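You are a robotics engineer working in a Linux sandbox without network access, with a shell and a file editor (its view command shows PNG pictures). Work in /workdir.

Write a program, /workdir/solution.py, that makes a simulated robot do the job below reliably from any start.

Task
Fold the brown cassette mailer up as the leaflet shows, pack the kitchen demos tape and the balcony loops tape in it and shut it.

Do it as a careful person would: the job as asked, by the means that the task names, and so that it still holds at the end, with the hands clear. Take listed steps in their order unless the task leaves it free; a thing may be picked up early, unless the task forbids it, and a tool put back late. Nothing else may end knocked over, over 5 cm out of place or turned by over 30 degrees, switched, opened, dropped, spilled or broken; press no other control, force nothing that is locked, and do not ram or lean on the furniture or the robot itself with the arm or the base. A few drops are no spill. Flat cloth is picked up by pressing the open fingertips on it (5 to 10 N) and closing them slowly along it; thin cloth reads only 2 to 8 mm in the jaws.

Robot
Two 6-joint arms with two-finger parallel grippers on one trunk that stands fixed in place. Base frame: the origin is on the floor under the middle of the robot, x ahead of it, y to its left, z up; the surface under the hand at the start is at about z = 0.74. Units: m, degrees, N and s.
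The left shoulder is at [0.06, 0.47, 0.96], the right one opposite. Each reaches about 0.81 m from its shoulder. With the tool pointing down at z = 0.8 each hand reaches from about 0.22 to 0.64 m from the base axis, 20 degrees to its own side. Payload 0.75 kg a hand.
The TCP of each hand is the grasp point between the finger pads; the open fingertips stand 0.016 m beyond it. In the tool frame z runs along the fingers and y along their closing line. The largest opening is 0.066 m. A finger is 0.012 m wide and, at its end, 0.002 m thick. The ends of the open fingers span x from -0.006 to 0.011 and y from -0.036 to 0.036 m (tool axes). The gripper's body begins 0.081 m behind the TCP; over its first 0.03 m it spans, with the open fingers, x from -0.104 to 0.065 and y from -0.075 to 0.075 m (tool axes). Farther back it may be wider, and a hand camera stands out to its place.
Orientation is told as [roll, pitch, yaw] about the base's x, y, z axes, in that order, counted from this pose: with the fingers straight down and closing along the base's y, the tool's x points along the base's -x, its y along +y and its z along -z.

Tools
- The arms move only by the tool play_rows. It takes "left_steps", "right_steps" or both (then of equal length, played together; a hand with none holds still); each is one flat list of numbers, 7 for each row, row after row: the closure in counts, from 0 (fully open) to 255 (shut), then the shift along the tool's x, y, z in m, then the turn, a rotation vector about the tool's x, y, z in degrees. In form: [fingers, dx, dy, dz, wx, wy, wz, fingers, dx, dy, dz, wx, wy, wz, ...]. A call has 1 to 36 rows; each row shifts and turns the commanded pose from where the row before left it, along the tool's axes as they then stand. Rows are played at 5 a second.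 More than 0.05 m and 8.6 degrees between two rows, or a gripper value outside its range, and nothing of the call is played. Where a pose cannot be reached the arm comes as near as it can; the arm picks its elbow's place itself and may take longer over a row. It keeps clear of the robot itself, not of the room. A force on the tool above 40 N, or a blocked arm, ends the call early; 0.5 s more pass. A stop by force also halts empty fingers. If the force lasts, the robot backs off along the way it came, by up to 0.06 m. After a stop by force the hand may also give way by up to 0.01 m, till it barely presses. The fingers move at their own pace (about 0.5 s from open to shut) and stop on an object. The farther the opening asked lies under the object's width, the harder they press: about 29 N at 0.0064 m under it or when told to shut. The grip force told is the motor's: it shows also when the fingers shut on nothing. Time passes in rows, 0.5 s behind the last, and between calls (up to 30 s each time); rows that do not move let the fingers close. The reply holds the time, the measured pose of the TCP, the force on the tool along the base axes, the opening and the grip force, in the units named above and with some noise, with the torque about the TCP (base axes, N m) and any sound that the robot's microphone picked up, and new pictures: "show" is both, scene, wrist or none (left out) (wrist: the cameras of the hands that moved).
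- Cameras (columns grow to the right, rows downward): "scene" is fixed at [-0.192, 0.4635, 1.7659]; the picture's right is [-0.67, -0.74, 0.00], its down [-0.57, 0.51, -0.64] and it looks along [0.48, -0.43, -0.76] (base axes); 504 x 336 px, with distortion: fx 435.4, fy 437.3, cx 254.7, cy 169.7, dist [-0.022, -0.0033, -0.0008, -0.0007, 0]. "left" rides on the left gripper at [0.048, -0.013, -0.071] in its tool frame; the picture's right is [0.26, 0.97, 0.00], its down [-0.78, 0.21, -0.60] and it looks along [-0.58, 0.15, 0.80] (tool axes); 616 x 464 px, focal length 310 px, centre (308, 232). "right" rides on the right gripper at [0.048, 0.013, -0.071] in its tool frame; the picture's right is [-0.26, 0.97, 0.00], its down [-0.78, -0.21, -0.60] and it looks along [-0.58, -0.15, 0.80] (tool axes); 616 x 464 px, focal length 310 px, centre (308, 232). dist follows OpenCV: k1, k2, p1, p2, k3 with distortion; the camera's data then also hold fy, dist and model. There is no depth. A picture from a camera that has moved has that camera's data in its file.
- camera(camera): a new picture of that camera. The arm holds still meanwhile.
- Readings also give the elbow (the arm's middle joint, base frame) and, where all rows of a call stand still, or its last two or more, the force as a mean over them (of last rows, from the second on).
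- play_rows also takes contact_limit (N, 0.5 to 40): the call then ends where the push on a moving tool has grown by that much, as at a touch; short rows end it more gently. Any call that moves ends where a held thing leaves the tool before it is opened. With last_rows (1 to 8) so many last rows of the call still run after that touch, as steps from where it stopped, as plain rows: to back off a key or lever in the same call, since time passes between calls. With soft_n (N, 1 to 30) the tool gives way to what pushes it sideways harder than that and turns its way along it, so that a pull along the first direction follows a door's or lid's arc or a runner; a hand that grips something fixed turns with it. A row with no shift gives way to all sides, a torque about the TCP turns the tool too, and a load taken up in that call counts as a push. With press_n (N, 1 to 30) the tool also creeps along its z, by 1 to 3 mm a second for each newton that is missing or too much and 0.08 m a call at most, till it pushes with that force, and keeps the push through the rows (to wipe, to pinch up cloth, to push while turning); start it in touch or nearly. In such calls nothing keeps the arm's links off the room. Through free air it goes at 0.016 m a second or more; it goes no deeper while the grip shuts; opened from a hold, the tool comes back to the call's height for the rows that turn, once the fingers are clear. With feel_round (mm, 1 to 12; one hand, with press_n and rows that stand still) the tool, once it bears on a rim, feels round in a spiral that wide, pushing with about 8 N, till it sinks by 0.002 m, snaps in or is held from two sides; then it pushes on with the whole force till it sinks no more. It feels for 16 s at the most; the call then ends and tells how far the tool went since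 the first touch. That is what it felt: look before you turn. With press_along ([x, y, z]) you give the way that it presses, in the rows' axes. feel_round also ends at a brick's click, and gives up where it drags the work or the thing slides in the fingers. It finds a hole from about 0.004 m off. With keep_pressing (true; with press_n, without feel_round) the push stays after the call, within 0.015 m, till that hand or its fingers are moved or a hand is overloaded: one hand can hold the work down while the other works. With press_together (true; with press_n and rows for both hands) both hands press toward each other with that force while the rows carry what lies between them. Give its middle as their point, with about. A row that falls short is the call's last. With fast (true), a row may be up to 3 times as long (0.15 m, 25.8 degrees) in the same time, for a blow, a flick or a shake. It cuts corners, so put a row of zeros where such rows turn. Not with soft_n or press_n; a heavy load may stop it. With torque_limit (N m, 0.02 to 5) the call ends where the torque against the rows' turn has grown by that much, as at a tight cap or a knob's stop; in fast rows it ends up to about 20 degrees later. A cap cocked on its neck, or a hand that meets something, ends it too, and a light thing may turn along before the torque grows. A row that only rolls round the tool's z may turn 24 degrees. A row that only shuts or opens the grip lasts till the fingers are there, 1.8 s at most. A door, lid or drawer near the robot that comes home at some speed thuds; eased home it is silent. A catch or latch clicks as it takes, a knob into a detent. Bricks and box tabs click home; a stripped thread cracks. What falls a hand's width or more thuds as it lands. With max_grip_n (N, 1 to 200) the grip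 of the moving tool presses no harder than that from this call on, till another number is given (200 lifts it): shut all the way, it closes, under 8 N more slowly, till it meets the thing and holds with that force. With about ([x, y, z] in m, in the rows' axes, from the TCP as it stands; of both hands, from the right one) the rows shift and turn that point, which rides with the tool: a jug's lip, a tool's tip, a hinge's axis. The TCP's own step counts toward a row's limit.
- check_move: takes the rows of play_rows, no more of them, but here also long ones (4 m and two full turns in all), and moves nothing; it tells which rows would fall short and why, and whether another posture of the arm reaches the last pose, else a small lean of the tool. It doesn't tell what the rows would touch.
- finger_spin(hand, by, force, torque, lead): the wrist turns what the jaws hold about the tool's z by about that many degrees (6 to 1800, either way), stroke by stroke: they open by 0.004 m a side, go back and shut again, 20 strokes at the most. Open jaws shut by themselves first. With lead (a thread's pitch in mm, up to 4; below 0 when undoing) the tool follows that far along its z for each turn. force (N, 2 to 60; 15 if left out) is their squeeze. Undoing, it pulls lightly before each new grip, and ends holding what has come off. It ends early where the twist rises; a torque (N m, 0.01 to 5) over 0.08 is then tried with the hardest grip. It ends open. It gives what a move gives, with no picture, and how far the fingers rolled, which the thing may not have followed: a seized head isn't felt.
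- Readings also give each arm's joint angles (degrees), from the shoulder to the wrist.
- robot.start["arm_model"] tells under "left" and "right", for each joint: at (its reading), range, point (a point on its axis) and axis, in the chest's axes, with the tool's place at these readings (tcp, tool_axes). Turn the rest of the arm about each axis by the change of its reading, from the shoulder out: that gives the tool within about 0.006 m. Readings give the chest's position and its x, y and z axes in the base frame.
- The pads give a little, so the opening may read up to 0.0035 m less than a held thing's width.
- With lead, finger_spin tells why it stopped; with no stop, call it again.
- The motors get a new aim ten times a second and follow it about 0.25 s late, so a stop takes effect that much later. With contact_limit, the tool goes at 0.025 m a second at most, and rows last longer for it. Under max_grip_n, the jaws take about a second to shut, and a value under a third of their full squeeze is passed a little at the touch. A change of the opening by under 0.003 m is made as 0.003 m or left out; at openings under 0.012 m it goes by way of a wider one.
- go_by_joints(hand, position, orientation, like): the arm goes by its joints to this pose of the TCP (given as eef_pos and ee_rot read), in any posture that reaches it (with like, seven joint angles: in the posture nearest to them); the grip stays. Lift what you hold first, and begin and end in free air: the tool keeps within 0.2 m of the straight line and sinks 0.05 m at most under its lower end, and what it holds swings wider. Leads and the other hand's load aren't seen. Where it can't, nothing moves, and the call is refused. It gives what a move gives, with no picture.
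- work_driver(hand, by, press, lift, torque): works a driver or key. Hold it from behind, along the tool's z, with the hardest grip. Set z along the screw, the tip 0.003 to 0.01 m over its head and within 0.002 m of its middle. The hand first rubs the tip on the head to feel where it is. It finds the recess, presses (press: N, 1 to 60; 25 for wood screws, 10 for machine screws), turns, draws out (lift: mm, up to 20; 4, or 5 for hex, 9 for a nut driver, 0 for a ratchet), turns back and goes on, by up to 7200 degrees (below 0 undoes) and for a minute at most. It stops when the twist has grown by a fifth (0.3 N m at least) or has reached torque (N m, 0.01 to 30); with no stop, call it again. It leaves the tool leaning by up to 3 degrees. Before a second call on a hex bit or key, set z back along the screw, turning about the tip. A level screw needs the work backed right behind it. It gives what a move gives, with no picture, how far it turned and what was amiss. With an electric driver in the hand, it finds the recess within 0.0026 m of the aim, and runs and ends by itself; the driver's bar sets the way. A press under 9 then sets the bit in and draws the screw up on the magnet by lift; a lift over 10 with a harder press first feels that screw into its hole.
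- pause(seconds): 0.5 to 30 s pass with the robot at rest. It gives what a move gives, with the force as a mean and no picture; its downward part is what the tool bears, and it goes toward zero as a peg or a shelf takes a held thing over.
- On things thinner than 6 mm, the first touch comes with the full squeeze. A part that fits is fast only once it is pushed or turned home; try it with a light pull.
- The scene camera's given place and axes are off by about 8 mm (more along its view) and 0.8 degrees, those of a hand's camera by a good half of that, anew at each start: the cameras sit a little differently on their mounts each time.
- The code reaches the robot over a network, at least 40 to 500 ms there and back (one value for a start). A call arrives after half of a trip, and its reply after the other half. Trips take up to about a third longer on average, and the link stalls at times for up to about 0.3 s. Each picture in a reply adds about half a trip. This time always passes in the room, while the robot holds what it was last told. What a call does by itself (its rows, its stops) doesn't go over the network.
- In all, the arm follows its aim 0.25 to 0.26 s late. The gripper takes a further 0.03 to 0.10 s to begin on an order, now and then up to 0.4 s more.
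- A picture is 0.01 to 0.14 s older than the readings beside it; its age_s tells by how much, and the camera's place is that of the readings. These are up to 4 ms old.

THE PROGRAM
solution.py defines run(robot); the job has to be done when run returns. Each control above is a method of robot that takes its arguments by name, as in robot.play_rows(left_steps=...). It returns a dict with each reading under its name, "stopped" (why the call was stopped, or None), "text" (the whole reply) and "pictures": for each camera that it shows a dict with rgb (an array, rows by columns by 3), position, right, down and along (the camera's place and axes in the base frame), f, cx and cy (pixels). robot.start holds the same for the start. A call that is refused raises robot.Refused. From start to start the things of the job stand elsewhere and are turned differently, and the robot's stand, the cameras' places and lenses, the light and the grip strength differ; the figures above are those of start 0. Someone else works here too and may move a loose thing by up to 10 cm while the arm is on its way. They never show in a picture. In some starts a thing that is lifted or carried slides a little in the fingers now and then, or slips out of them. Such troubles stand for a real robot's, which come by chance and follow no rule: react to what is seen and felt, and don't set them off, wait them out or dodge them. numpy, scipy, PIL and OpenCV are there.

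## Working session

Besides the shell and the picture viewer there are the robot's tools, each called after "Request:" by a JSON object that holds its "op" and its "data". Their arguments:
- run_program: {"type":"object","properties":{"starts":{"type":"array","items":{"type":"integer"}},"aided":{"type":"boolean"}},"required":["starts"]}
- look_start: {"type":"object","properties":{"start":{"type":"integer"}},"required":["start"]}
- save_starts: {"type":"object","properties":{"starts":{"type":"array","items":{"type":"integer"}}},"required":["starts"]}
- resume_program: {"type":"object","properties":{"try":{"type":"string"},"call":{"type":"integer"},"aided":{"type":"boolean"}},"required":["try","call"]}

Start 0 reads:
clock: 0.0
left_eef_pos: [0.3392, 0.1007, 1.003]
left_ee_rot: [0.5, 0.5, -0.1]
left_wrist_force: [0.2, -0.6, -0.5]
left_moment: [0.05, 0.01, 0.02]
left_width: 0.066
left_grasp_force: 0.1
left_joint angles: [52.9, 21.6, 0.0, 71.2, 0.1, 88.0, 52.7]
left_elbow: [0.1597, 0.338, 1.2172]
right_eef_pos: [0.3294, -0.2582, 1.0672]
right_ee_rot: [-0.3, 0.4, -0.2]
right_wrist_force: [0.5, 0.3, -0.1]
right_moment: [-0.01, 0.04, 0.0]
right_width: 0.066
right_grasp_force: 0.0
right_joint angles: [38.2, -2.8, 0.0, 92.0, 0.0, 91.4, 38.4]
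right_elbow: [0.0951, -0.442, 1.263]
chest position: [0.0001, -0.0, 0.9601]
chest axes: [[1.0, -0.0002, 0.0], [0.0002, 1.0, 0.0], [0.0, 0.0, 1.0]]
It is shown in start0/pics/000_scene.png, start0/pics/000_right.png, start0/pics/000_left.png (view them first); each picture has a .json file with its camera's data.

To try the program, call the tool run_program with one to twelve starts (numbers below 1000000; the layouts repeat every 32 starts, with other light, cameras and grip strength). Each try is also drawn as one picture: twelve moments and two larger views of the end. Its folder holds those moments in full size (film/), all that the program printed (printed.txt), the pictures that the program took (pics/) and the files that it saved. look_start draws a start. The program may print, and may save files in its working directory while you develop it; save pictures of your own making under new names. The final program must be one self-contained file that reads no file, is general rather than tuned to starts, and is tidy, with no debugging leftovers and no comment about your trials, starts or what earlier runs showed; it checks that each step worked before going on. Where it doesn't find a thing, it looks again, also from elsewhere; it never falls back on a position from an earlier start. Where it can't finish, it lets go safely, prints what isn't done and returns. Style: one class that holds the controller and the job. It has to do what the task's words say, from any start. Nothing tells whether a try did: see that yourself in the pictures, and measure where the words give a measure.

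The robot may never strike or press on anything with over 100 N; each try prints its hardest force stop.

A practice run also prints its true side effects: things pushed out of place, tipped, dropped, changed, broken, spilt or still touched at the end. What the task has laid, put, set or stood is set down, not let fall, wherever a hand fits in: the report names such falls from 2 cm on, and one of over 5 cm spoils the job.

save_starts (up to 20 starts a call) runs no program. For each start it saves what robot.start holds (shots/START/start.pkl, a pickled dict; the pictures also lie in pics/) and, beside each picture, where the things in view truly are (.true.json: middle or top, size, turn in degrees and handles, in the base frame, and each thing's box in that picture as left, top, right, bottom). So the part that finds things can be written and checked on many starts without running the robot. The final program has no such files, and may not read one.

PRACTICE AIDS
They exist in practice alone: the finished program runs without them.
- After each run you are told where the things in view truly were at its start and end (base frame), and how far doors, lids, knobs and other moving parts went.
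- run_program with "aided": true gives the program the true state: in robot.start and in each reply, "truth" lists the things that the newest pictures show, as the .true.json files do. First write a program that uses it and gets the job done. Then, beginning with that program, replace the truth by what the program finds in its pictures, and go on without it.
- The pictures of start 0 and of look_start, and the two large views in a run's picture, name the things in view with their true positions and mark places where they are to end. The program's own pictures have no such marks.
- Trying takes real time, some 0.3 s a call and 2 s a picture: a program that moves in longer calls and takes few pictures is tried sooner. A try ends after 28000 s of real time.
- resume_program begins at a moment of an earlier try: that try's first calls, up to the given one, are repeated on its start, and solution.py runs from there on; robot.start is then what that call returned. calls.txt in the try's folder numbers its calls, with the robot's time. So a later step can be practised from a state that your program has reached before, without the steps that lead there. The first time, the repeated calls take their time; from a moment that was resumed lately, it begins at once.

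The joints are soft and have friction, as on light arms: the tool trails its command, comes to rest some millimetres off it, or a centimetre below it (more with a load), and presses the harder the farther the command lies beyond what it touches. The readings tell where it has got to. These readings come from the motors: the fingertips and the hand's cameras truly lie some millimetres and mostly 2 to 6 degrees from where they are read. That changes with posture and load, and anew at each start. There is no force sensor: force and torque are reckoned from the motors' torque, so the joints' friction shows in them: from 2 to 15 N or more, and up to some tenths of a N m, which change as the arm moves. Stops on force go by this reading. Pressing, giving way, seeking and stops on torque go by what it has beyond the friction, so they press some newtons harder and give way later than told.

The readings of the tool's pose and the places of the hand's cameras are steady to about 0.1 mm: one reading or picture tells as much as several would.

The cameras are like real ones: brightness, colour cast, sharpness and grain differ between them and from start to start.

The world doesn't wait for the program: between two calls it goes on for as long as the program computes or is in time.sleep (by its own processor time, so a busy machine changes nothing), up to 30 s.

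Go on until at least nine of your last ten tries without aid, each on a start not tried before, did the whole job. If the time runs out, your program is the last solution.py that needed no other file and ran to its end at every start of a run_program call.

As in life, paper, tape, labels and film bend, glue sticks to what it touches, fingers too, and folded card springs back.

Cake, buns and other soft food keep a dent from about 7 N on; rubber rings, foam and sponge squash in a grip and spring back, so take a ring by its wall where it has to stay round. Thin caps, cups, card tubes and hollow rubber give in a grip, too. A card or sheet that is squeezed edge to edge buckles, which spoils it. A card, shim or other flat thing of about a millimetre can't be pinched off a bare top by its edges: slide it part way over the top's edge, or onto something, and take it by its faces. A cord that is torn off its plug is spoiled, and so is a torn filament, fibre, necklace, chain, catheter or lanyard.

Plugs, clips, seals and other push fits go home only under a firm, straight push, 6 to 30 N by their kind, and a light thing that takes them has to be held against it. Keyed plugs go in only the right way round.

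```bash
cd /workdir; ls -laR . | head -50; cat start0/pics/*.json; nproc; free -g; python3 -V
```

```text
.:
total 16
drwxr-xr-x  4 agent agent 4096 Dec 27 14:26 .
drwxr-xr-x 22 root  root  4096 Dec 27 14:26 ..
drwxr-xr-x  2 agent agent 4096 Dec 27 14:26 pics
drwxr-xr-x  3 agent agent 4096 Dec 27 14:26 start0

./pics:
total 8
drwxr-xr-x 2 agent agent 4096 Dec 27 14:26 .
drwxr-xr-x 4 agent agent 4096 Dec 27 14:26 ..

./start0:
total 12
drwxr-xr-x 3 agent agent 4096 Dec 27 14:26 .
drwxr-xr-x 4 agent agent 4096 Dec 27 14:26 ..
drwxr-xr-x 2 agent agent 4096 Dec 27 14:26 pics

./start0/pics:
total 1060
drwxr-xr-x 2 agent agent   4096 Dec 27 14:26 .
drwxr-xr-x 3 agent agent   4096 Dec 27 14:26 ..
-rw-r--r-- 1 agent agent    195 Jan  1  1970 000_left.json
-rw-r--r-- 1 agent agent 386067 Jan  1  1970 000_left.png
-rw-r--r-- 1 agent agent    198 Jan  1  1970 000_right.json
-rw-r--r-- 1 agent agent 376141 Jan  1  1970 000_right.png
-rw-r--r-- 1 agent agent    279 Jan  1  1970 000_scene.json
-rw-r--r-- 1 agent agent 298840 Jan  1  1970 000_scene.png
{"position": [0.292, 0.0877, 1.0741], "right": [-0.2547, 0.967, 0.0102], "down": [0.7805, 0.1994, 0.5925], "along": [0.571, 0.1589, -0.8055], "f": 309.9, "cx": 308.0, "cy": 232.0, "age_s": 0.023}{"position": [0.2824, -0.2457, 1.1387], "right": [0.259, 0.9658, -0.0079], "down": [0.7788, -0.204, 0.5932], "along": [0.5713, -0.1598, -0.805], "f": 309.9, "cx": 308.0, "cy": 232.0, "age_s": 0.044}{"position": [-0.192, 0.4635, 1.7659], "right": [-0.6686, -0.7436, 0.0], "down": [-0.5687, 0.5113, -0.6443], "along": [0.4792, -0.4308, -0.7647], "f": 435.4, "cx": 254.7, "cy": 169.7, "fy": 437.3, "dist": [-0.022, -0.0033, -0.0008, -0.0007, 0], "model": "radial", "age_s": 0.054}2
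               total        used        free      shared  buff/cache   available
Mem:               3           0           3           0           0           3
Swap:              0           0           0
Python 3.13.15
```

View /workdir/start0/pics/000_scene.png

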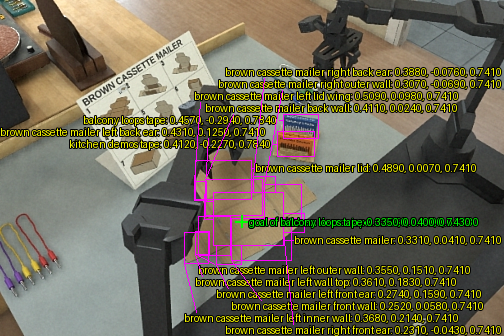

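View /workdir/start0/pics/000_right.png

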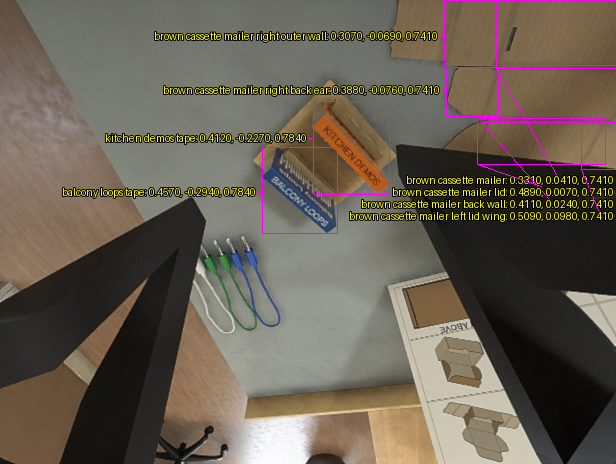

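View /workdir/start0/pics/000_left.png

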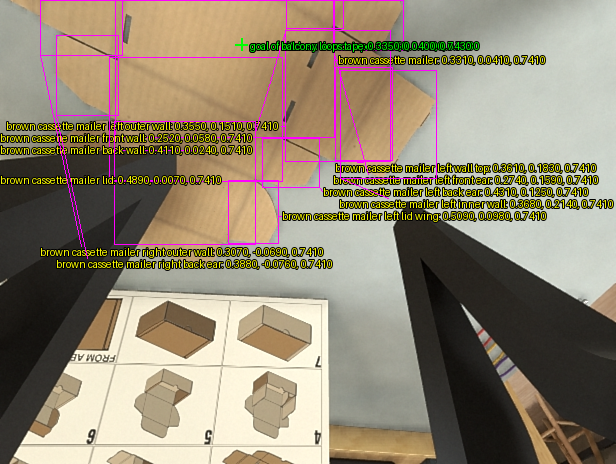

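Request:
{"op": "save_starts", "data": {"starts": [0,1,2,3,4,5,6,7,8,9,10,11,12,13,14,15]}}

```text
shots/0: start.pkl, pics/000_scene.true.json, pics/000_right.true.json, pics/000_left.true.json
shots/1: start.pkl, pics/000_scene.true.json, pics/000_right.true.json, pics/000_left.true.json
shots/2: start.pkl, pics/000_scene.true.json, pics/000_right.true.json, pics/000_left.true.json
shots/3: start.pkl, pics/000_scene.true.json, pics/000_right.true.json, pics/000_left.true.json
shots/4: start.pkl, pics/000_scene.true.json, pics/000_right.true.json, pics/000_left.true.json
shots/5: start.pkl, pics/000_scene.true.json, pics/000_right.true.json, pics/000_left.true.json
shots/6: start.pkl, pics/000_scene.true.json, pics/000_right.true.json, pics/000_left.true.json
shots/7: start.pkl, pics/000_scene.true.json, pics/000_right.true.json, pics/000_left.true.json
shots/8: start.pkl, pics/000_scene.true.json, pics/000_right.true.json, pics/000_left.true.json
shots/9: start.pkl, pics/000_scene.true.json, pics/000_right.true.json, pics/000_left.true.json
shots/10: start.pkl, pics/000_scene.true.json, pics/000_right.true.json, pics/000_left.true.json
shots/11: start.pkl, pics/000_scene.true.json, pics/000_right.true.json, pics/000_left.true.json
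shots/12: start.pkl, pics/000_scene.true.json, pics/000_right.true.json, pics/000_left.true.json
shots/13: start.pkl, pics/000_scene.true.json, pics/000_right.true.json, pics/000_left.true.json
shots/14: start.pkl, pics/000_scene.true.json, pics/000_right.true.json, pics/000_left.true.json
shots/15: start.pkl, pics/000_scene.true.json, pics/000_right.true.json, pics/000_left.true.json
```

```bash
cd /workdir; ls -la shots/0 shots/0/pics; cat shots/0/pics/000_scene.true.json; echo; python3 -c "
import pickle
s=pickle.load(open('shots/0/start.pkl','rb'))
for k,v in s.items():
    if k=='pictures':
        for c,p in v.items(): print(c,{a:(b if a!='rgb' else b.shape) for a,b in p.items()})
    else: print(k,':',v)
"
```

```text
shots/0:
total 2188
drwxr-xr-x  3 agent agent    4096 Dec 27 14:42 .
drwxr-xr-x 18 agent agent    4096 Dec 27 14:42 ..
drwxr-xr-x  2 agent agent    4096 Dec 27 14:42 pics
-rw-r--r--  1 agent agent 2227690 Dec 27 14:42 start.pkl

shots/0/pics:
total 1040
drwxr-xr-x 2 agent agent   4096 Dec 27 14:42 .
drwxr-xr-x 3 agent agent   4096 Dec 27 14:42 ..
-rw-r--r-- 1 agent agent    195 Jan  1  1970 000_left.json
-rw-r--r-- 1 agent agent 371038 Jan  1  1970 000_left.png
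-rw-r--r-- 1 agent agent   3519 Jan  1  1970 000_left.true.json
-rw-r--r-- 1 agent agent    198 Jan  1  1970 000_right.json
-rw-r--r-- 1 agent agent 376394 Jan  1  1970 000_right.png
-rw-r--r-- 1 agent agent   3413 Jan  1  1970 000_right.true.json
-rw-r--r-- 1 agent agent    279 Jan  1  1970 000_scene.json
-rw-r--r-- 1 agent agent 281806 Jan  1  1970 000_scene.png
-rw-r--r-- 1 agent agent   3624 Jan  1  1970 000_scene.true.json
{"time_s": 0.0, "things": [{"name": "brown cassette mailer", "centre": [0.331, 0.041, 0.741], "size": [0.166, 0.105, 0.003], "yaw": -102.0, "tilt": 0, "foot_top_z": [0.74, 0.743], "box": [213, 192, 283, 245]}, {"name": "kitchen demos tape", "centre": [0.412, -0.227, 0.784], "size": [0.017, 0.109, 0.07], "yaw": -56.0, "tilt": 0, "foot_top_z": [0.749, 0.819], "box": [277, 131, 314, 156]}, {"name": "brown cassette mailer inside", "top": [0.335, 0.04, 0.743], "size": [0.122, 0.078], "yaw": -102.0}, {"name": "balcony loops tape", "centre": [0.457, -0.294, 0.784], "size": [0.017, 0.109, 0.07], "yaw": -56.0, "tilt": 0, "foot_top_z": [0.749, 0.819], "box": [283, 114, 318, 138]}, {"name": "brown cassette mailer left outer wall", "centre": [0.355, 0.151, 0.741], "moves": "turns", "axis": [0.98, -0.21, 0.0], "pivot": [0.348, 0.123, 0.741], "now": -0.0, "shut_open": [90.0, 0.0], "box": [198, 216, 230, 255]}, {"name": "brown cassette mailer left wall top", "centre": [0.361, 0.183, 0.741], "moves": "turns", "axis": [0.98, -0.21, 0.0], "pivot": [0.361, 0.179, 0.741], "now": 0.0, "shut_open": [90.0, 0.0], "box": [195, 231, 209, 254]}, {"name": "brown cassette mailer left front ear", "centre": [0.274, 0.159, 0.741], "handles": [[0.282, 0.175, 0.741]], "moves": "turns", "axis": [0.98, -0.21, 0.0], "pivot": [0.267, 0.137, 0.741], "now": -0.0, "shut_open": [90.0, 0.0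], "box": [216, 245, 241, 264]}, {"name": "brown cassette mailer left back ear", "centre": [0.431, 0.125, 0.741], "handles": [[0.431, 0.143, 0.741]], "moves": "turns", "axis": [0.98, -0.21, 0.0], "pivot": [0.428, 0.102, 0.741], "now": 0.0, "shut_open": [90.0, 0.0], "box": [204, 201, 213, 219]}, {"name": "brown cassette mailer front wall", "centre": [0.252, 0.058, 0.741], "moves": "turns", "axis": [0.21, 0.98, 0.0], "pivot": [0.28, 0.052, 0.741], "now": 0.0, "shut_open": [90.0, 0.0], "box": [231, 218, 291, 260]}, {"name": "brown cassette mailer back wall", "centre": [0.411, 0.024, 0.741], "moves": "turns", "axis": [-0.21, -0.98, 0.0], "pivot": [0.382, 0.03, 0.741], "now": -0.0, "shut_open": [90.0, 0.0], "box": [205, 179, 262, 215]}, {"name": "brown cassette mailer left inner wall", "centre": [0.368, 0.214, 0.741], "handles": [[0.373, 0.234, 0.741]], "moves": "turns", "axis": [0.98, -0.21, 0.0], "pivot": [0.362, 0.186, 0.741], "now": 0.0, "shut_open": [90.0, 0.0], "box": [184, 232, 208, 263]}, {"name": "brown cassette mailer left lid wing", "centre": [0.509, 0.098, 0.741], "handles": [[0.523, 0.115, 0.741]], "moves": "turns", "axis": [0.98, -0.21, 0.0], "pivot": [0.502, 0.078, 0.741], "now": 0.0, "shut_open": [90.0, 0.0], "box": [194, 181, 206, 200]}, {"name": "brown cassette mailer lid", "centre": [0.489, 0.007, 0.741], "moves": "turns", "axis": [-0.21, -0.98, 0.0], "pivot": [0.439, 0.018, 0.741], "now": -0.0, "shut_open": [90.0, 0.0], "box": [195, 160, 251, 199]}, {"name": "brown cassette mailer right outer wall", "centre": [0.307, -0.069, 0.741], "moves": "turns", "axis": [-0.98, 0.21, 0.0], "pivot": [0.313, -0.04, 0.741], "now": -0.0, "shut_open": [90.0, 0.0], "box": [264, 184, 301, 218]}, {"name": "brown cassette mailer right front ear", "centre": [0.231, -0.043, 0.741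], "handles": [[0.231, -0.061, 0.741]], "moves": "turns", "axis": [-0.98, 0.21, 0.0], "pivot": [0.234, -0.02, 0.741], "now": -0.0, "shut_open": [90.0, 0.0], "box": [283, 213, 304, 232]}, {"name": "brown cassette mailer right back ear", "centre": [0.388, -0.076, 0.741], "handles": [[0.38, -0.093, 0.741]], "moves": "turns", "axis": [-0.98, 0.21, 0.0], "pivot": [0.395, -0.054, 0.741], "now": 0.0, "shut_open": [90.0, 0.0], "box": [253, 176, 275, 192]}]}
stopped : None
text : clock: 0.0
left_eef_pos: [0.3392, 0.1007, 1.003]
left_ee_rot: [0.5, 0.5, -0.1]
left_wrist_force: [0.2, -0.6, -0.5]
left_moment: [0.05, 0.01, 0.02]
left_width: 0.066
left_grasp_force: 0.1
left_joint angles: [52.9, 21.6, 0.0, 71.2, 0.1, 88.0, 52.7]
left_elbow: [0.1597, 0.338, 1.2172]
right_eef_pos: [0.3294, -0.2582, 1.0672]
right_ee_rot: [-0.3, 0.4, -0.2]
right_wrist_force: [0.5, 0.3, -0.1]
right_moment: [-0.01, 0.04, 0.0]
right_width: 0.066
right_grasp_force: 0.0
right_joint angles: [38.2, -2.8, 0.0, 92.0, 0.0, 91.4, 38.4]
right_elbow: [0.0951, -0.442, 1.263]
chest position: [0.0001, -0.0, 0.9601]
chest axes: [[1.0, -0.0002, 0.0], [0.0002, 1.0, 0.0], [0.0, 0.0, 1.0]]
clock : 0.0
left_eef_pos : [0.3392, 0.1007, 1.003]
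left_ee_rot : [0.5, 0.5, -0.1]
left_wrist_force : [0.2, -0.6, -0.5]
left_moment : [0.05, 0.01, 0.02]
left_width : 0.066
left_grasp_force : 0.1
left_joint angles : [52.9, 21.6, 0.0, 71.2, 0.1, 88.0, 52.7]
left_elbow : [0.1597, 0.338, 1.2172]
right_eef_pos : [0.3294, -0.2582, 1.0672]
right_ee_rot : [-0.3, 0.4, -0.2]
right_wrist_force : [0.5, 0.3, -0.1]
right_moment : [-0.01, 0.04, 0.0]
right_width : 0.066
right_grasp_force : 0.0
right_joint angles : [38.2, -2.8, 0.0, 92.0, 0.0, 91.4, 38.4]
right_elbow : [0.0951, -0.442, 1.263]
chest position : [0.0001, -0.0, 0.9601]
chest axes : [[1.0, -0.0002, 0.0], [0.0002, 1.0, 0.0], [0.0, 0.0, 1.0]]
scene {'position': array([-0.192 ,  0.4635,  1.7659]), 'right': array([-0.6686, -0.7436,  0.    ]), 'down': array([-0.5687,  0.5113, -0.6443]), 'along': array([ 0.4792, -0.4308, -0.7647]), 'f': 435.4, 'cx': 254.7, 'cy': 169.7, 'fy': 437.3, 'dist': array([-0.022 , -0.0033, -0.0008, -0.0007,  0.    ]), 'model': 'radial', 'age_s': 0.054, 'rgb': (336, 504, 3)}
right {'position': array([ 0.2824, -0.2457,  1.1387]), 'right': array([ 0.259 ,  0.9658, -0.0079]), 'down': array([ 0.7788, -0.204 ,  0.5932]), 'along': array([ 0.5713, -0.1598, -0.805 ]), 'f': 309.9, 'cx': 308.0, 'cy': 232.0, 'age_s': 0.044, 'rgb': (464, 616, 3)}
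left {'position': array([0.292 , 0.0877, 1.0741]), 'right': array([-0.2547,  0.967 ,  0.0102]), 'down': array([0.7805, 0.1994, 0.5925]), 'along': array([ 0.571 ,  0.1589, -0.8055]), 'f': 309.9, 'cx': 308.0, 'cy': 232.0, 'age_s': 0.023, 'rgb': (464, 616, 3)}
arm_model : {'left': {'at': [52.86, 21.57, 0.0, 71.17, 0.1, 88.0, 52.72], 'range': [[-175.0, 175.0], [-104.0, 70.0], [0.0, 0.0], [2.0, 178.0], [-175.0, 175.0], [-105.0, 126.0], [-175.0, 175.0]], 'point': [[0.06, 0.47, -0.048], [0.06, 0.47, 0.0], [0.06, 0.47, 0.0], [0.1601, 0.3379, 0.2571], [0.2807, 0.1787, 0.2475], [0.341, 0.0991, 0.2427], [0.34, 0.1, 0.138]], 'axis': [[0.0, 0.0, -1.0], [0.7971, 0.6038, 0.0], [0.0, 0.0, 0.0], [0.7971, 0.6038, 0.0], [-0.6031, 0.7962, 0.0479], [0.7971, 0.6039, -0.0018], [0.0093, -0.0093, 0.9999]], 'slides': [False, False, False, False, False, False, False], 'tcp': [0.3392, 0.1009, 0.043], 'tool_axes': [[-1.0, 0.0015, 0.0085], [0.0016, 1.0, 0.0092], [-0.0085, 0.0092, -0.9999]]}, 'right': {'at': [38.18, -2.81, 0.0, 91.95, 0.02, 91.42, 38.35], 'range': [[-175.0, 175.0], [-104.0, 70.0], [0.0, 0.0], [2.0, 178.0], [-175.0, 175.0], [-105.0, 126.0], [-175.0, 175.0]], 'point': [[0.06, -0.47, -0.0481], [0.06, -0.47, 0.0], [0.06, -0.47, 0.0], [0.0952, -0.4423, 0.3026], [0.2524, -0.3187, 0.3056], [0.331, -0.2569, 0.3071], [0.3302, -0.2575, 0.2023]], 'axis': [[0.0, 0.0, 1.0], [-0.6181, 0.7861, 0.0], [0.0, 0.0, 0.0], [-0.6181, 0.7861, 0.0], [0.786, 0.6181, 0.015], [-0.6181, 0.7861, 0.0004], [-0.0079, -0.0058, -1.0]], 'slides': [False, False, False, False, False, False, False], 'tcp': [0.3295, -0.2581, 0.1073], 'tool_axes': [[-1.0, 0.0038, 0.0071], [0.0038, 1.0, -0.0058], [-0.0071, -0.0058, -1.0]]}}
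```

```bash
cd /workdir; python3 -c "
import json,glob
for i in range(16):
    d={}
    for c in ['scene','left','right']:
        for t in json.load(open(f'shots/{i}/pics/000_{c}.true.json'))['things']: d[t['name']]=t
    print(i)
    for n,t in d.items():
        if 'moves' not in t: print('   ',n,t.get('centre',t.get('top')),t['size'],t['yaw'],t.get('tilt'),t.get('foot_top_z'))
"
python3 -c "
from PIL import Image
W=Image.new('RGB',(504*4,336*4))
for i in range(16):
    W.paste(Image.open(f'shots/{i}/pics/000_scene.png'),(504*(i%4),336*(i//4)))
W.save('m.png')
"
```

```text
0
    brown cassette mailer [0.331, 0.041, 0.741] [0.166, 0.105, 0.003] -102.0 0 [0.74, 0.743]
    kitchen demos tape [0.412, -0.227, 0.784] [0.017, 0.109, 0.07] -56.0 0 [0.749, 0.819]
    brown cassette mailer inside [0.335, 0.04, 0.743] [0.122, 0.078] -102.0 None None
    balcony loops tape [0.457, -0.294, 0.784] [0.017, 0.109, 0.07] -56.0 0 [0.749, 0.819]
1
    brown cassette mailer [0.353, 0.096, 0.741] [0.166, 0.105, 0.003] -80.0 0 [0.74, 0.743]
    kitchen demos tape [0.461, -0.164, 0.784] [0.017, 0.109, 0.07] -96.0 0 [0.749, 0.819]
    brown cassette mailer inside [0.357, 0.097, 0.743] [0.122, 0.078] -80.0 None None
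    balcony loops tape [0.453, -0.243, 0.784] [0.017, 0.109, 0.07] -96.0 0 [0.749, 0.819]
2
    brown cassette mailer [0.336, 0.035, 0.741] [0.166, 0.105, 0.003] -94.0 0 [0.74, 0.743]
    kitchen demos tape [0.395, -0.265, 0.784] [0.017, 0.109, 0.07] -97.0 0 [0.749, 0.819]
    brown cassette mailer inside [0.34, 0.035, 0.743] [0.122, 0.078] -94.0 None None
    balcony loops tape [0.386, -0.344, 0.784] [0.017, 0.109, 0.07] -97.0 0 [0.749, 0.819]
    tape stand [0.39, -0.304, 0.753] [0.14, 0.13, 0.027] -97.0 0 [0.74, 0.767]
3
    brown cassette mailer [0.355, 0.017, 0.742] [0.166, 0.105, 0.003] -74.0 0 [0.74, 0.743]
    kitchen demos tape [0.382, -0.219, 0.785] [0.017, 0.109, 0.07] -74.0 0 [0.75, 0.82]
    brown cassette mailer inside [0.359, 0.018, 0.743] [0.122, 0.078] -74.0 None None
    balcony loops tape [0.405, -0.296, 0.784] [0.017, 0.109, 0.07] -74.0 0 [0.749, 0.819]
    tape stand [0.393, -0.258, 0.754] [0.14, 0.13, 0.027] -74.0 0 [0.74, 0.768]
4
    brown cassette mailer [0.324, 0.133, 0.741] [0.166, 0.105, 0.003] -94.0 0 [0.74, 0.743]
    kitchen demos tape [0.417, -0.165, 0.784] [0.017, 0.109, 0.07] -94.0 0 [0.749, 0.819]
    brown cassette mailer inside [0.328, 0.133, 0.743] [0.122, 0.078] -94.0 None None
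    balcony loops tape [0.412, -0.245, 0.784] [0.017, 0.109, 0.07] -94.0 0 [0.749, 0.819]
    tape stand [0.414, -0.205, 0.753] [0.14, 0.13, 0.027] -94.0 0 [0.74, 0.767]
5
    brown cassette mailer [0.268, 0.118, 0.742] [0.166, 0.105, 0.003] -62.0 0 [0.74, 0.743]
    kitchen demos tape [0.394, -0.117, 0.785] [0.017, 0.109, 0.07] -97.0 0 [0.75, 0.82]
    brown cassette mailer inside [0.271, 0.12, 0.743] [0.122, 0.078] -62.0 None None
    balcony loops tape [0.384, -0.197, 0.784] [0.017, 0.109, 0.07] -97.0 0 [0.749, 0.819]
    tape stand [0.389, -0.157, 0.754] [0.14, 0.13, 0.027] -97.0 0 [0.74, 0.768]
6
    brown cassette mailer [0.353, 0.012, 0.741] [0.166, 0.105, 0.003] -100.0 0 [0.74, 0.743]
    kitchen demos tape [0.482, -0.215, 0.784] [0.017, 0.109, 0.07] -97.0 0 [0.749, 0.819]
    brown cassette mailer inside [0.357, 0.011, 0.743] [0.122, 0.078] -100.0 None None
    balcony loops tape [0.473, -0.295, 0.784] [0.017, 0.109, 0.07] -97.0 0 [0.749, 0.819]
7
    brown cassette mailer [0.391, 0.049, 0.741] [0.166, 0.105, 0.003] -68.0 0 [0.74, 0.743]
    kitchen demos tape [0.401, -0.226, 0.784] [0.017, 0.109, 0.07] -93.0 0 [0.749, 0.819]
    brown cassette mailer inside [0.395, 0.05, 0.743] [0.122, 0.078] -68.0 None None
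    balcony loops tape [0.397, -0.306, 0.784] [0.017, 0.109, 0.07] -93.0 0 [0.749, 0.819]
    tape stand [0.399, -0.266, 0.753] [0.14, 0.13, 0.027] -93.0 0 [0.74, 0.767]
8
    brown cassette mailer [0.314, 0.055, 0.741] [0.166, 0.105, 0.003] -91.0 0 [0.74, 0.743]
    kitchen demos tape [0.448, -0.232, 0.784] [0.017, 0.109, 0.07] -106.0 0 [0.749, 0.819]
    brown cassette mailer inside [0.318, 0.055, 0.743] [0.122, 0.078] -91.0 None None
    balcony loops tape [0.426, -0.309, 0.784] [0.017, 0.109, 0.07] -106.0 0 [0.749, 0.819]
    tape stand [0.437, -0.27, 0.753] [0.14, 0.13, 0.027] -106.0 0 [0.74, 0.767]
    blue synth plug [0.57, -0.431, 0.747] [0.014, 0.014, 0.07] -90.0 90 [0.74, 0.754]
    green synth plug [0.57, -0.452, 0.747] [0.014, 0.014, 0.07] -90.0 90 [0.74, 0.754]
9
    brown cassette mailer [0.395, 0.118, 0.741] [0.166, 0.105, 0.003] -79.0 0 [0.74, 0.743]
    kitchen demos tape [0.442, -0.173, 0.784] [0.017, 0.109, 0.07] -82.0 0 [0.749, 0.819]
    brown cassette mailer inside [0.399, 0.119, 0.743] [0.122, 0.078] -79.0 None None
    balcony loops tape [0.453, -0.252, 0.784] [0.017, 0.109, 0.07] -82.0 0 [0.749, 0.819]
    tape stand [0.448, -0.212, 0.753] [0.14, 0.13, 0.027] -82.0 0 [0.74, 0.767]
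10
    brown cassette mailer [0.319, 0.04, 0.741] [0.166, 0.105, 0.003] -63.0 0 [0.74, 0.743]
    kitchen demos tape [0.377, -0.227, 0.784] [0.017, 0.109, 0.07] -94.0 0 [0.749, 0.819]
    brown cassette mailer inside [0.323, 0.042, 0.743] [0.122, 0.078] -63.0 None None
    balcony loops tape [0.372, -0.307, 0.784] [0.017, 0.109, 0.07] -94.0 0 [0.749, 0.819]
    tape stand [0.374, -0.267, 0.753] [0.14, 0.13, 0.027] -94.0 0 [0.74, 0.767]
11
    brown cassette mailer [0.369, 0.19, 0.741] [0.166, 0.105, 0.003] -56.0 0 [0.74, 0.743]
    kitchen demos tape [0.341, -0.12, 0.784] [0.017, 0.109, 0.07] -80.0 0 [0.749, 0.819]
    brown cassette mailer inside [0.372, 0.192, 0.743] [0.122, 0.078] -56.0 None None
    balcony loops tape [0.355, -0.198, 0.784] [0.017, 0.109, 0.07] -80.0 0 [0.749, 0.819]
    tape stand [0.348, -0.159, 0.753] [0.14, 0.13, 0.027] -80.0 0 [0.74, 0.767]
12
    brown cassette mailer [0.298, 0.127, 0.741] [0.166, 0.105, 0.003] -71.0 0 [0.74, 0.743]
    kitchen demos tape [0.387, -0.116, 0.784] [0.017, 0.109, 0.07] -94.0 0 [0.749, 0.819]
    brown cassette mailer inside [0.302, 0.128, 0.743] [0.122, 0.078] -71.0 None None
    balcony loops tape [0.381, -0.196, 0.784] [0.017, 0.109, 0.07] -94.0 0 [0.749, 0.819]
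    tape stand [0.384, -0.156, 0.753] [0.14, 0.13, 0.027] -94.0 0 [0.74, 0.767]
13
    brown cassette mailer [0.303, 0.15, 0.741] [0.166, 0.105, 0.003] -94.0 0 [0.74, 0.743]
    kitchen demos tape [0.406, -0.125, 0.784] [0.017, 0.109, 0.07] -75.0 0 [0.749, 0.819]
    brown cassette mailer inside [0.307, 0.15, 0.743] [0.122, 0.078] -94.0 None None
    balcony loops tape [0.426, -0.202, 0.784] [0.017, 0.109, 0.07] -75.0 0 [0.749, 0.819]
    tape stand [0.416, -0.164, 0.753] [0.14, 0.13, 0.027] -75.0 0 [0.74, 0.767]
14
    brown cassette mailer [0.309, 0.098, 0.742] [0.166, 0.105, 0.003] -114.0 0 [0.74, 0.743]
    kitchen demos tape [0.387, -0.113, 0.785] [0.017, 0.109, 0.07] -97.0 0 [0.75, 0.82]
    brown cassette mailer inside [0.313, 0.096, 0.743] [0.122, 0.078] -114.0 None None
    balcony loops tape [0.377, -0.193, 0.784] [0.017, 0.109, 0.07] -97.0 0 [0.749, 0.819]
    tape stand [0.382, -0.153, 0.754] [0.14, 0.13, 0.027] -97.0 0 [0.74, 0.768]
15
    brown cassette mailer [0.301, 0.057, 0.741] [0.166, 0.105, 0.003] -89.0 0 [0.74, 0.743]
    kitchen demos tape [0.389, -0.227, 0.784] [0.017, 0.109, 0.07] -93.0 0 [0.749, 0.819]
    brown cassette mailer inside [0.305, 0.057, 0.743] [0.122, 0.078] -89.0 None None
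    balcony loops tape [0.384, -0.307, 0.784] [0.017, 0.109, 0.07] -93.0 0 [0.749, 0.819]
```

View /workdir/m.png

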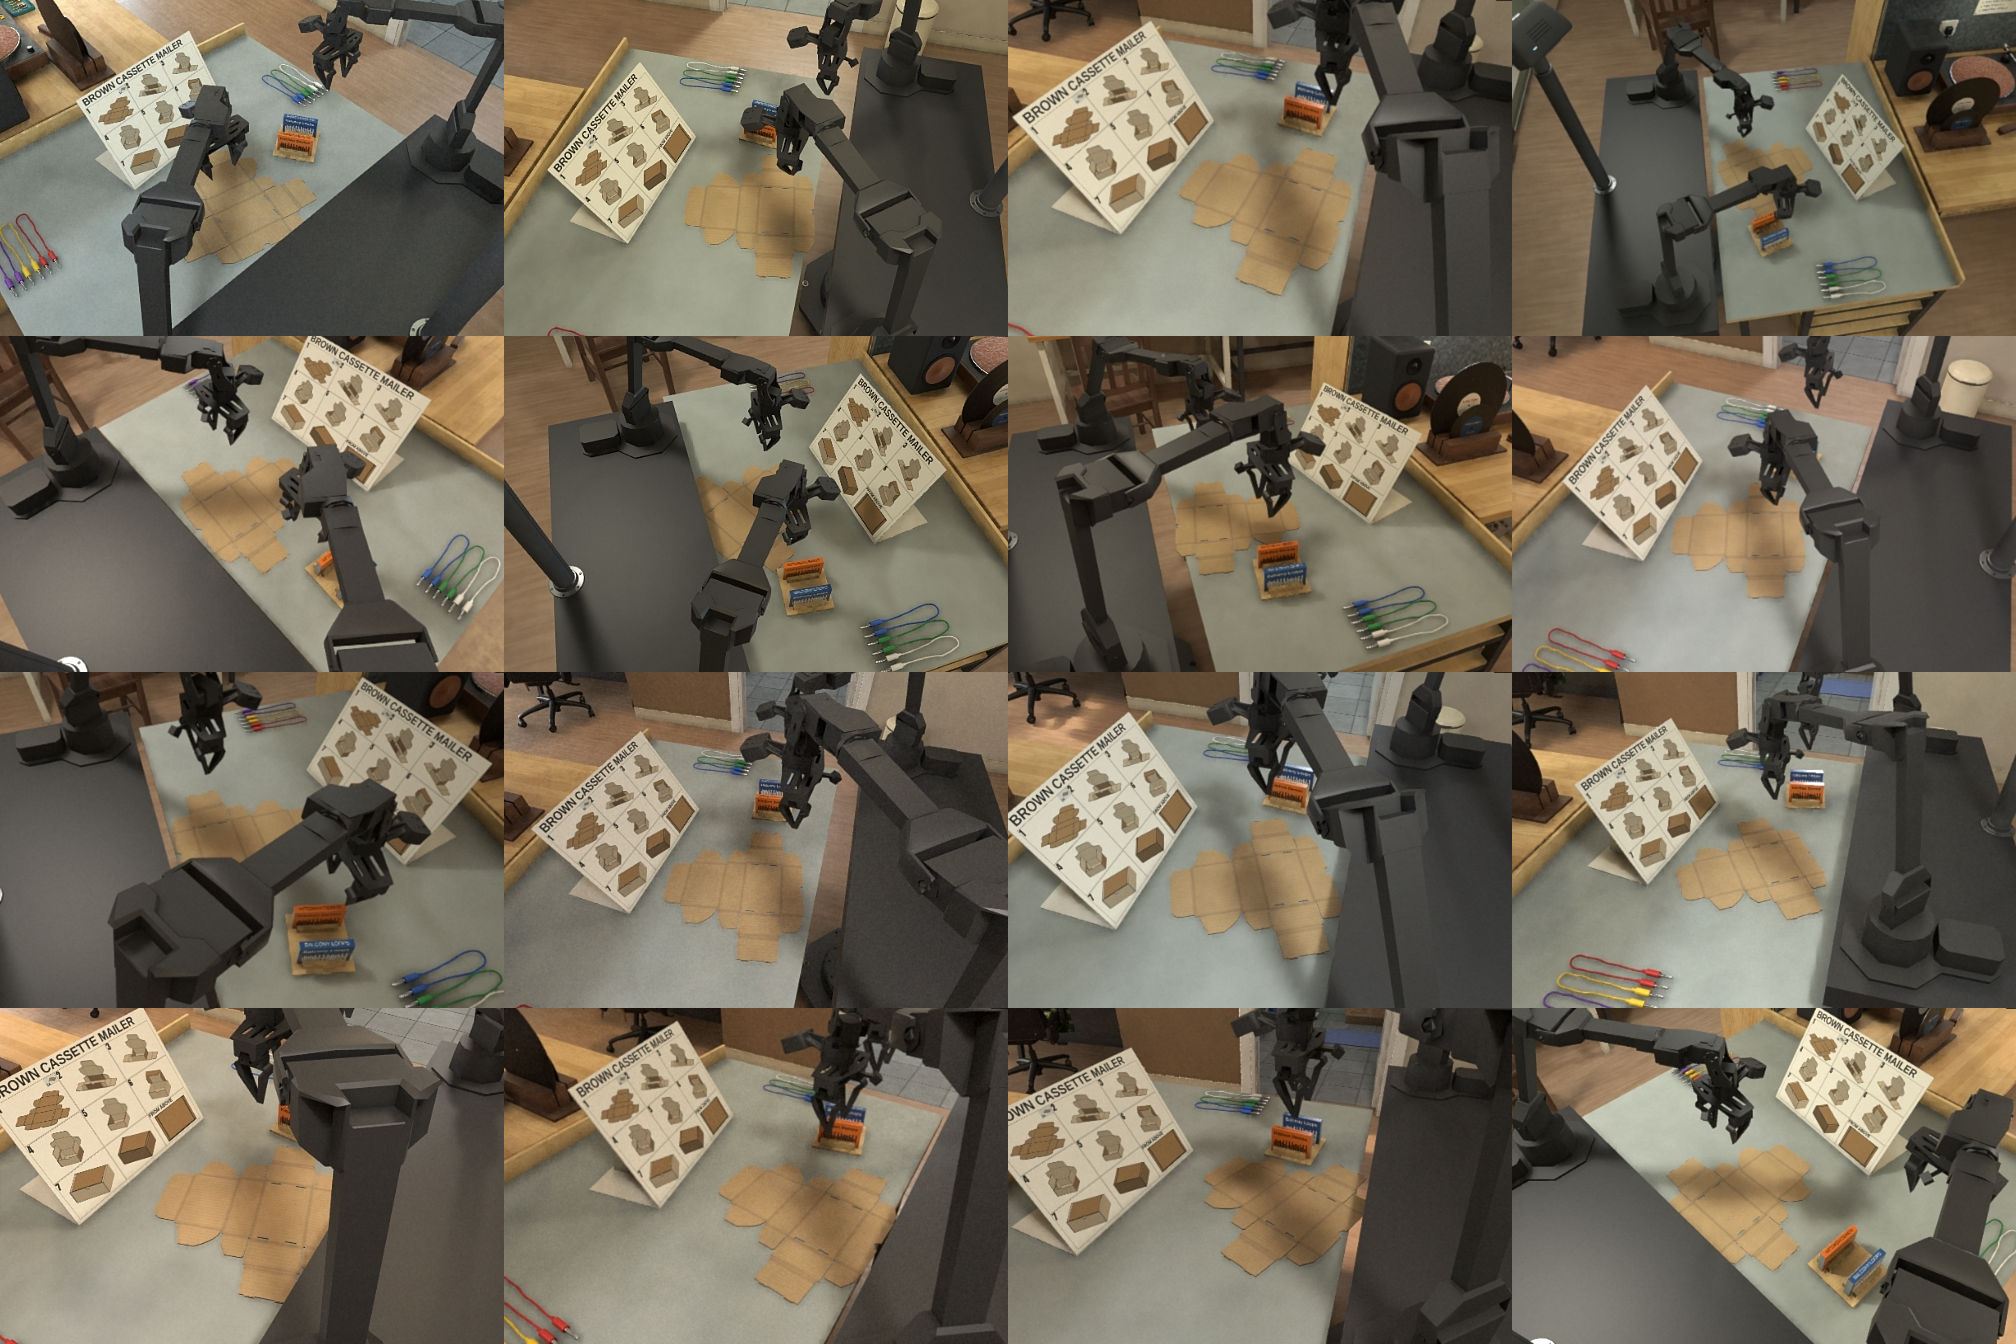

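Request:
{"op": "save_starts", "data": {"starts": [16,17,18,19,20,21,22,23,24,25,26,27,28,29,30,31]}}

```text
shots/16: start.pkl, pics/000_scene.true.json, pics/000_right.true.json, pics/000_left.true.json
shots/17: start.pkl, pics/000_scene.true.json, pics/000_right.true.json, pics/000_left.true.json
shots/18: start.pkl, pics/000_scene.true.json, pics/000_right.true.json, pics/000_left.true.json
shots/19: start.pkl, pics/000_scene.true.json, pics/000_right.true.json, pics/000_left.true.json
shots/20: start.pkl, pics/000_scene.true.json, pics/000_right.true.json, pics/000_left.true.json
shots/21: start.pkl, pics/000_scene.true.json, pics/000_right.true.json, pics/000_left.true.json
shots/22: start.pkl, pics/000_scene.true.json, pics/000_right.true.json, pics/000_left.true.json
shots/23: start.pkl, pics/000_scene.true.json, pics/000_right.true.json, pics/000_left.true.json
shots/24: start.pkl, pics/000_scene.true.json, pics/000_right.true.json, pics/000_left.true.json
shots/25: start.pkl, pics/000_scene.true.json, pics/000_right.true.json, pics/000_left.true.json
shots/26: start.pkl, pics/000_scene.true.json, pics/000_right.true.json, pics/000_left.true.json
shots/27: start.pkl, pics/000_scene.true.json, pics/000_right.true.json, pics/000_left.true.json
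shots/28: start.pkl, pics/000_scene.true.json, pics/000_right.true.json, pics/000_left.true.json
shots/29: start.pkl, pics/000_scene.true.json, pics/000_right.true.json, pics/000_left.true.json
shots/30: start.pkl, pics/000_scene.true.json, pics/000_right.true.json, pics/000_left.true.json
shots/31: start.pkl, pics/000_scene.true.json, pics/000_right.true.json, pics/000_left.true.json
```

Request:
{"op": "look_start", "data": {"start": 2}}

```text
clock: 0.0
left_eef_pos: [0.2901, 0.0083, 1.0547]
left_ee_rot: [0.8, 0.4, -0.1]
left_wrist_force: [-0.6, -0.4, -0.8]
left_moment: [-0.03, -0.01, 0.02]
left_width: 0.066
left_grasp_force: 0.0
left_joint angles: [63.5, 39.3, 0.0, 31.2, 0.1, 110.4, 63.4]
left_elbow: [0.165, 0.2589, 1.154]
right_eef_pos: [0.3498, -0.229, 1.0456]
right_ee_rot: [-0.4, 0.5, 0.0]
right_wrist_force: [-0.4, -1.0, 0.9]
right_moment: [0.02, -0.01, -0.02]
right_width: 0.066
right_grasp_force: 0.0
right_joint angles: [39.7, 3.9, 0.0, 88.1, 0.0, 88.8, 39.7]
right_elbow: [0.121, -0.4191, 1.2551]
chest position: [-0.0, -0.0001, 0.9599]
chest axes: [[1.0, -0.0002, 0.0], [0.0002, 1.0, 0.0], [0.0, 0.0, 1.0]]
pictures: runs/003_start2/pics/000_scene.png, runs/003_start2/pics/000_right.png, runs/003_start2/pics/000_left.png
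```

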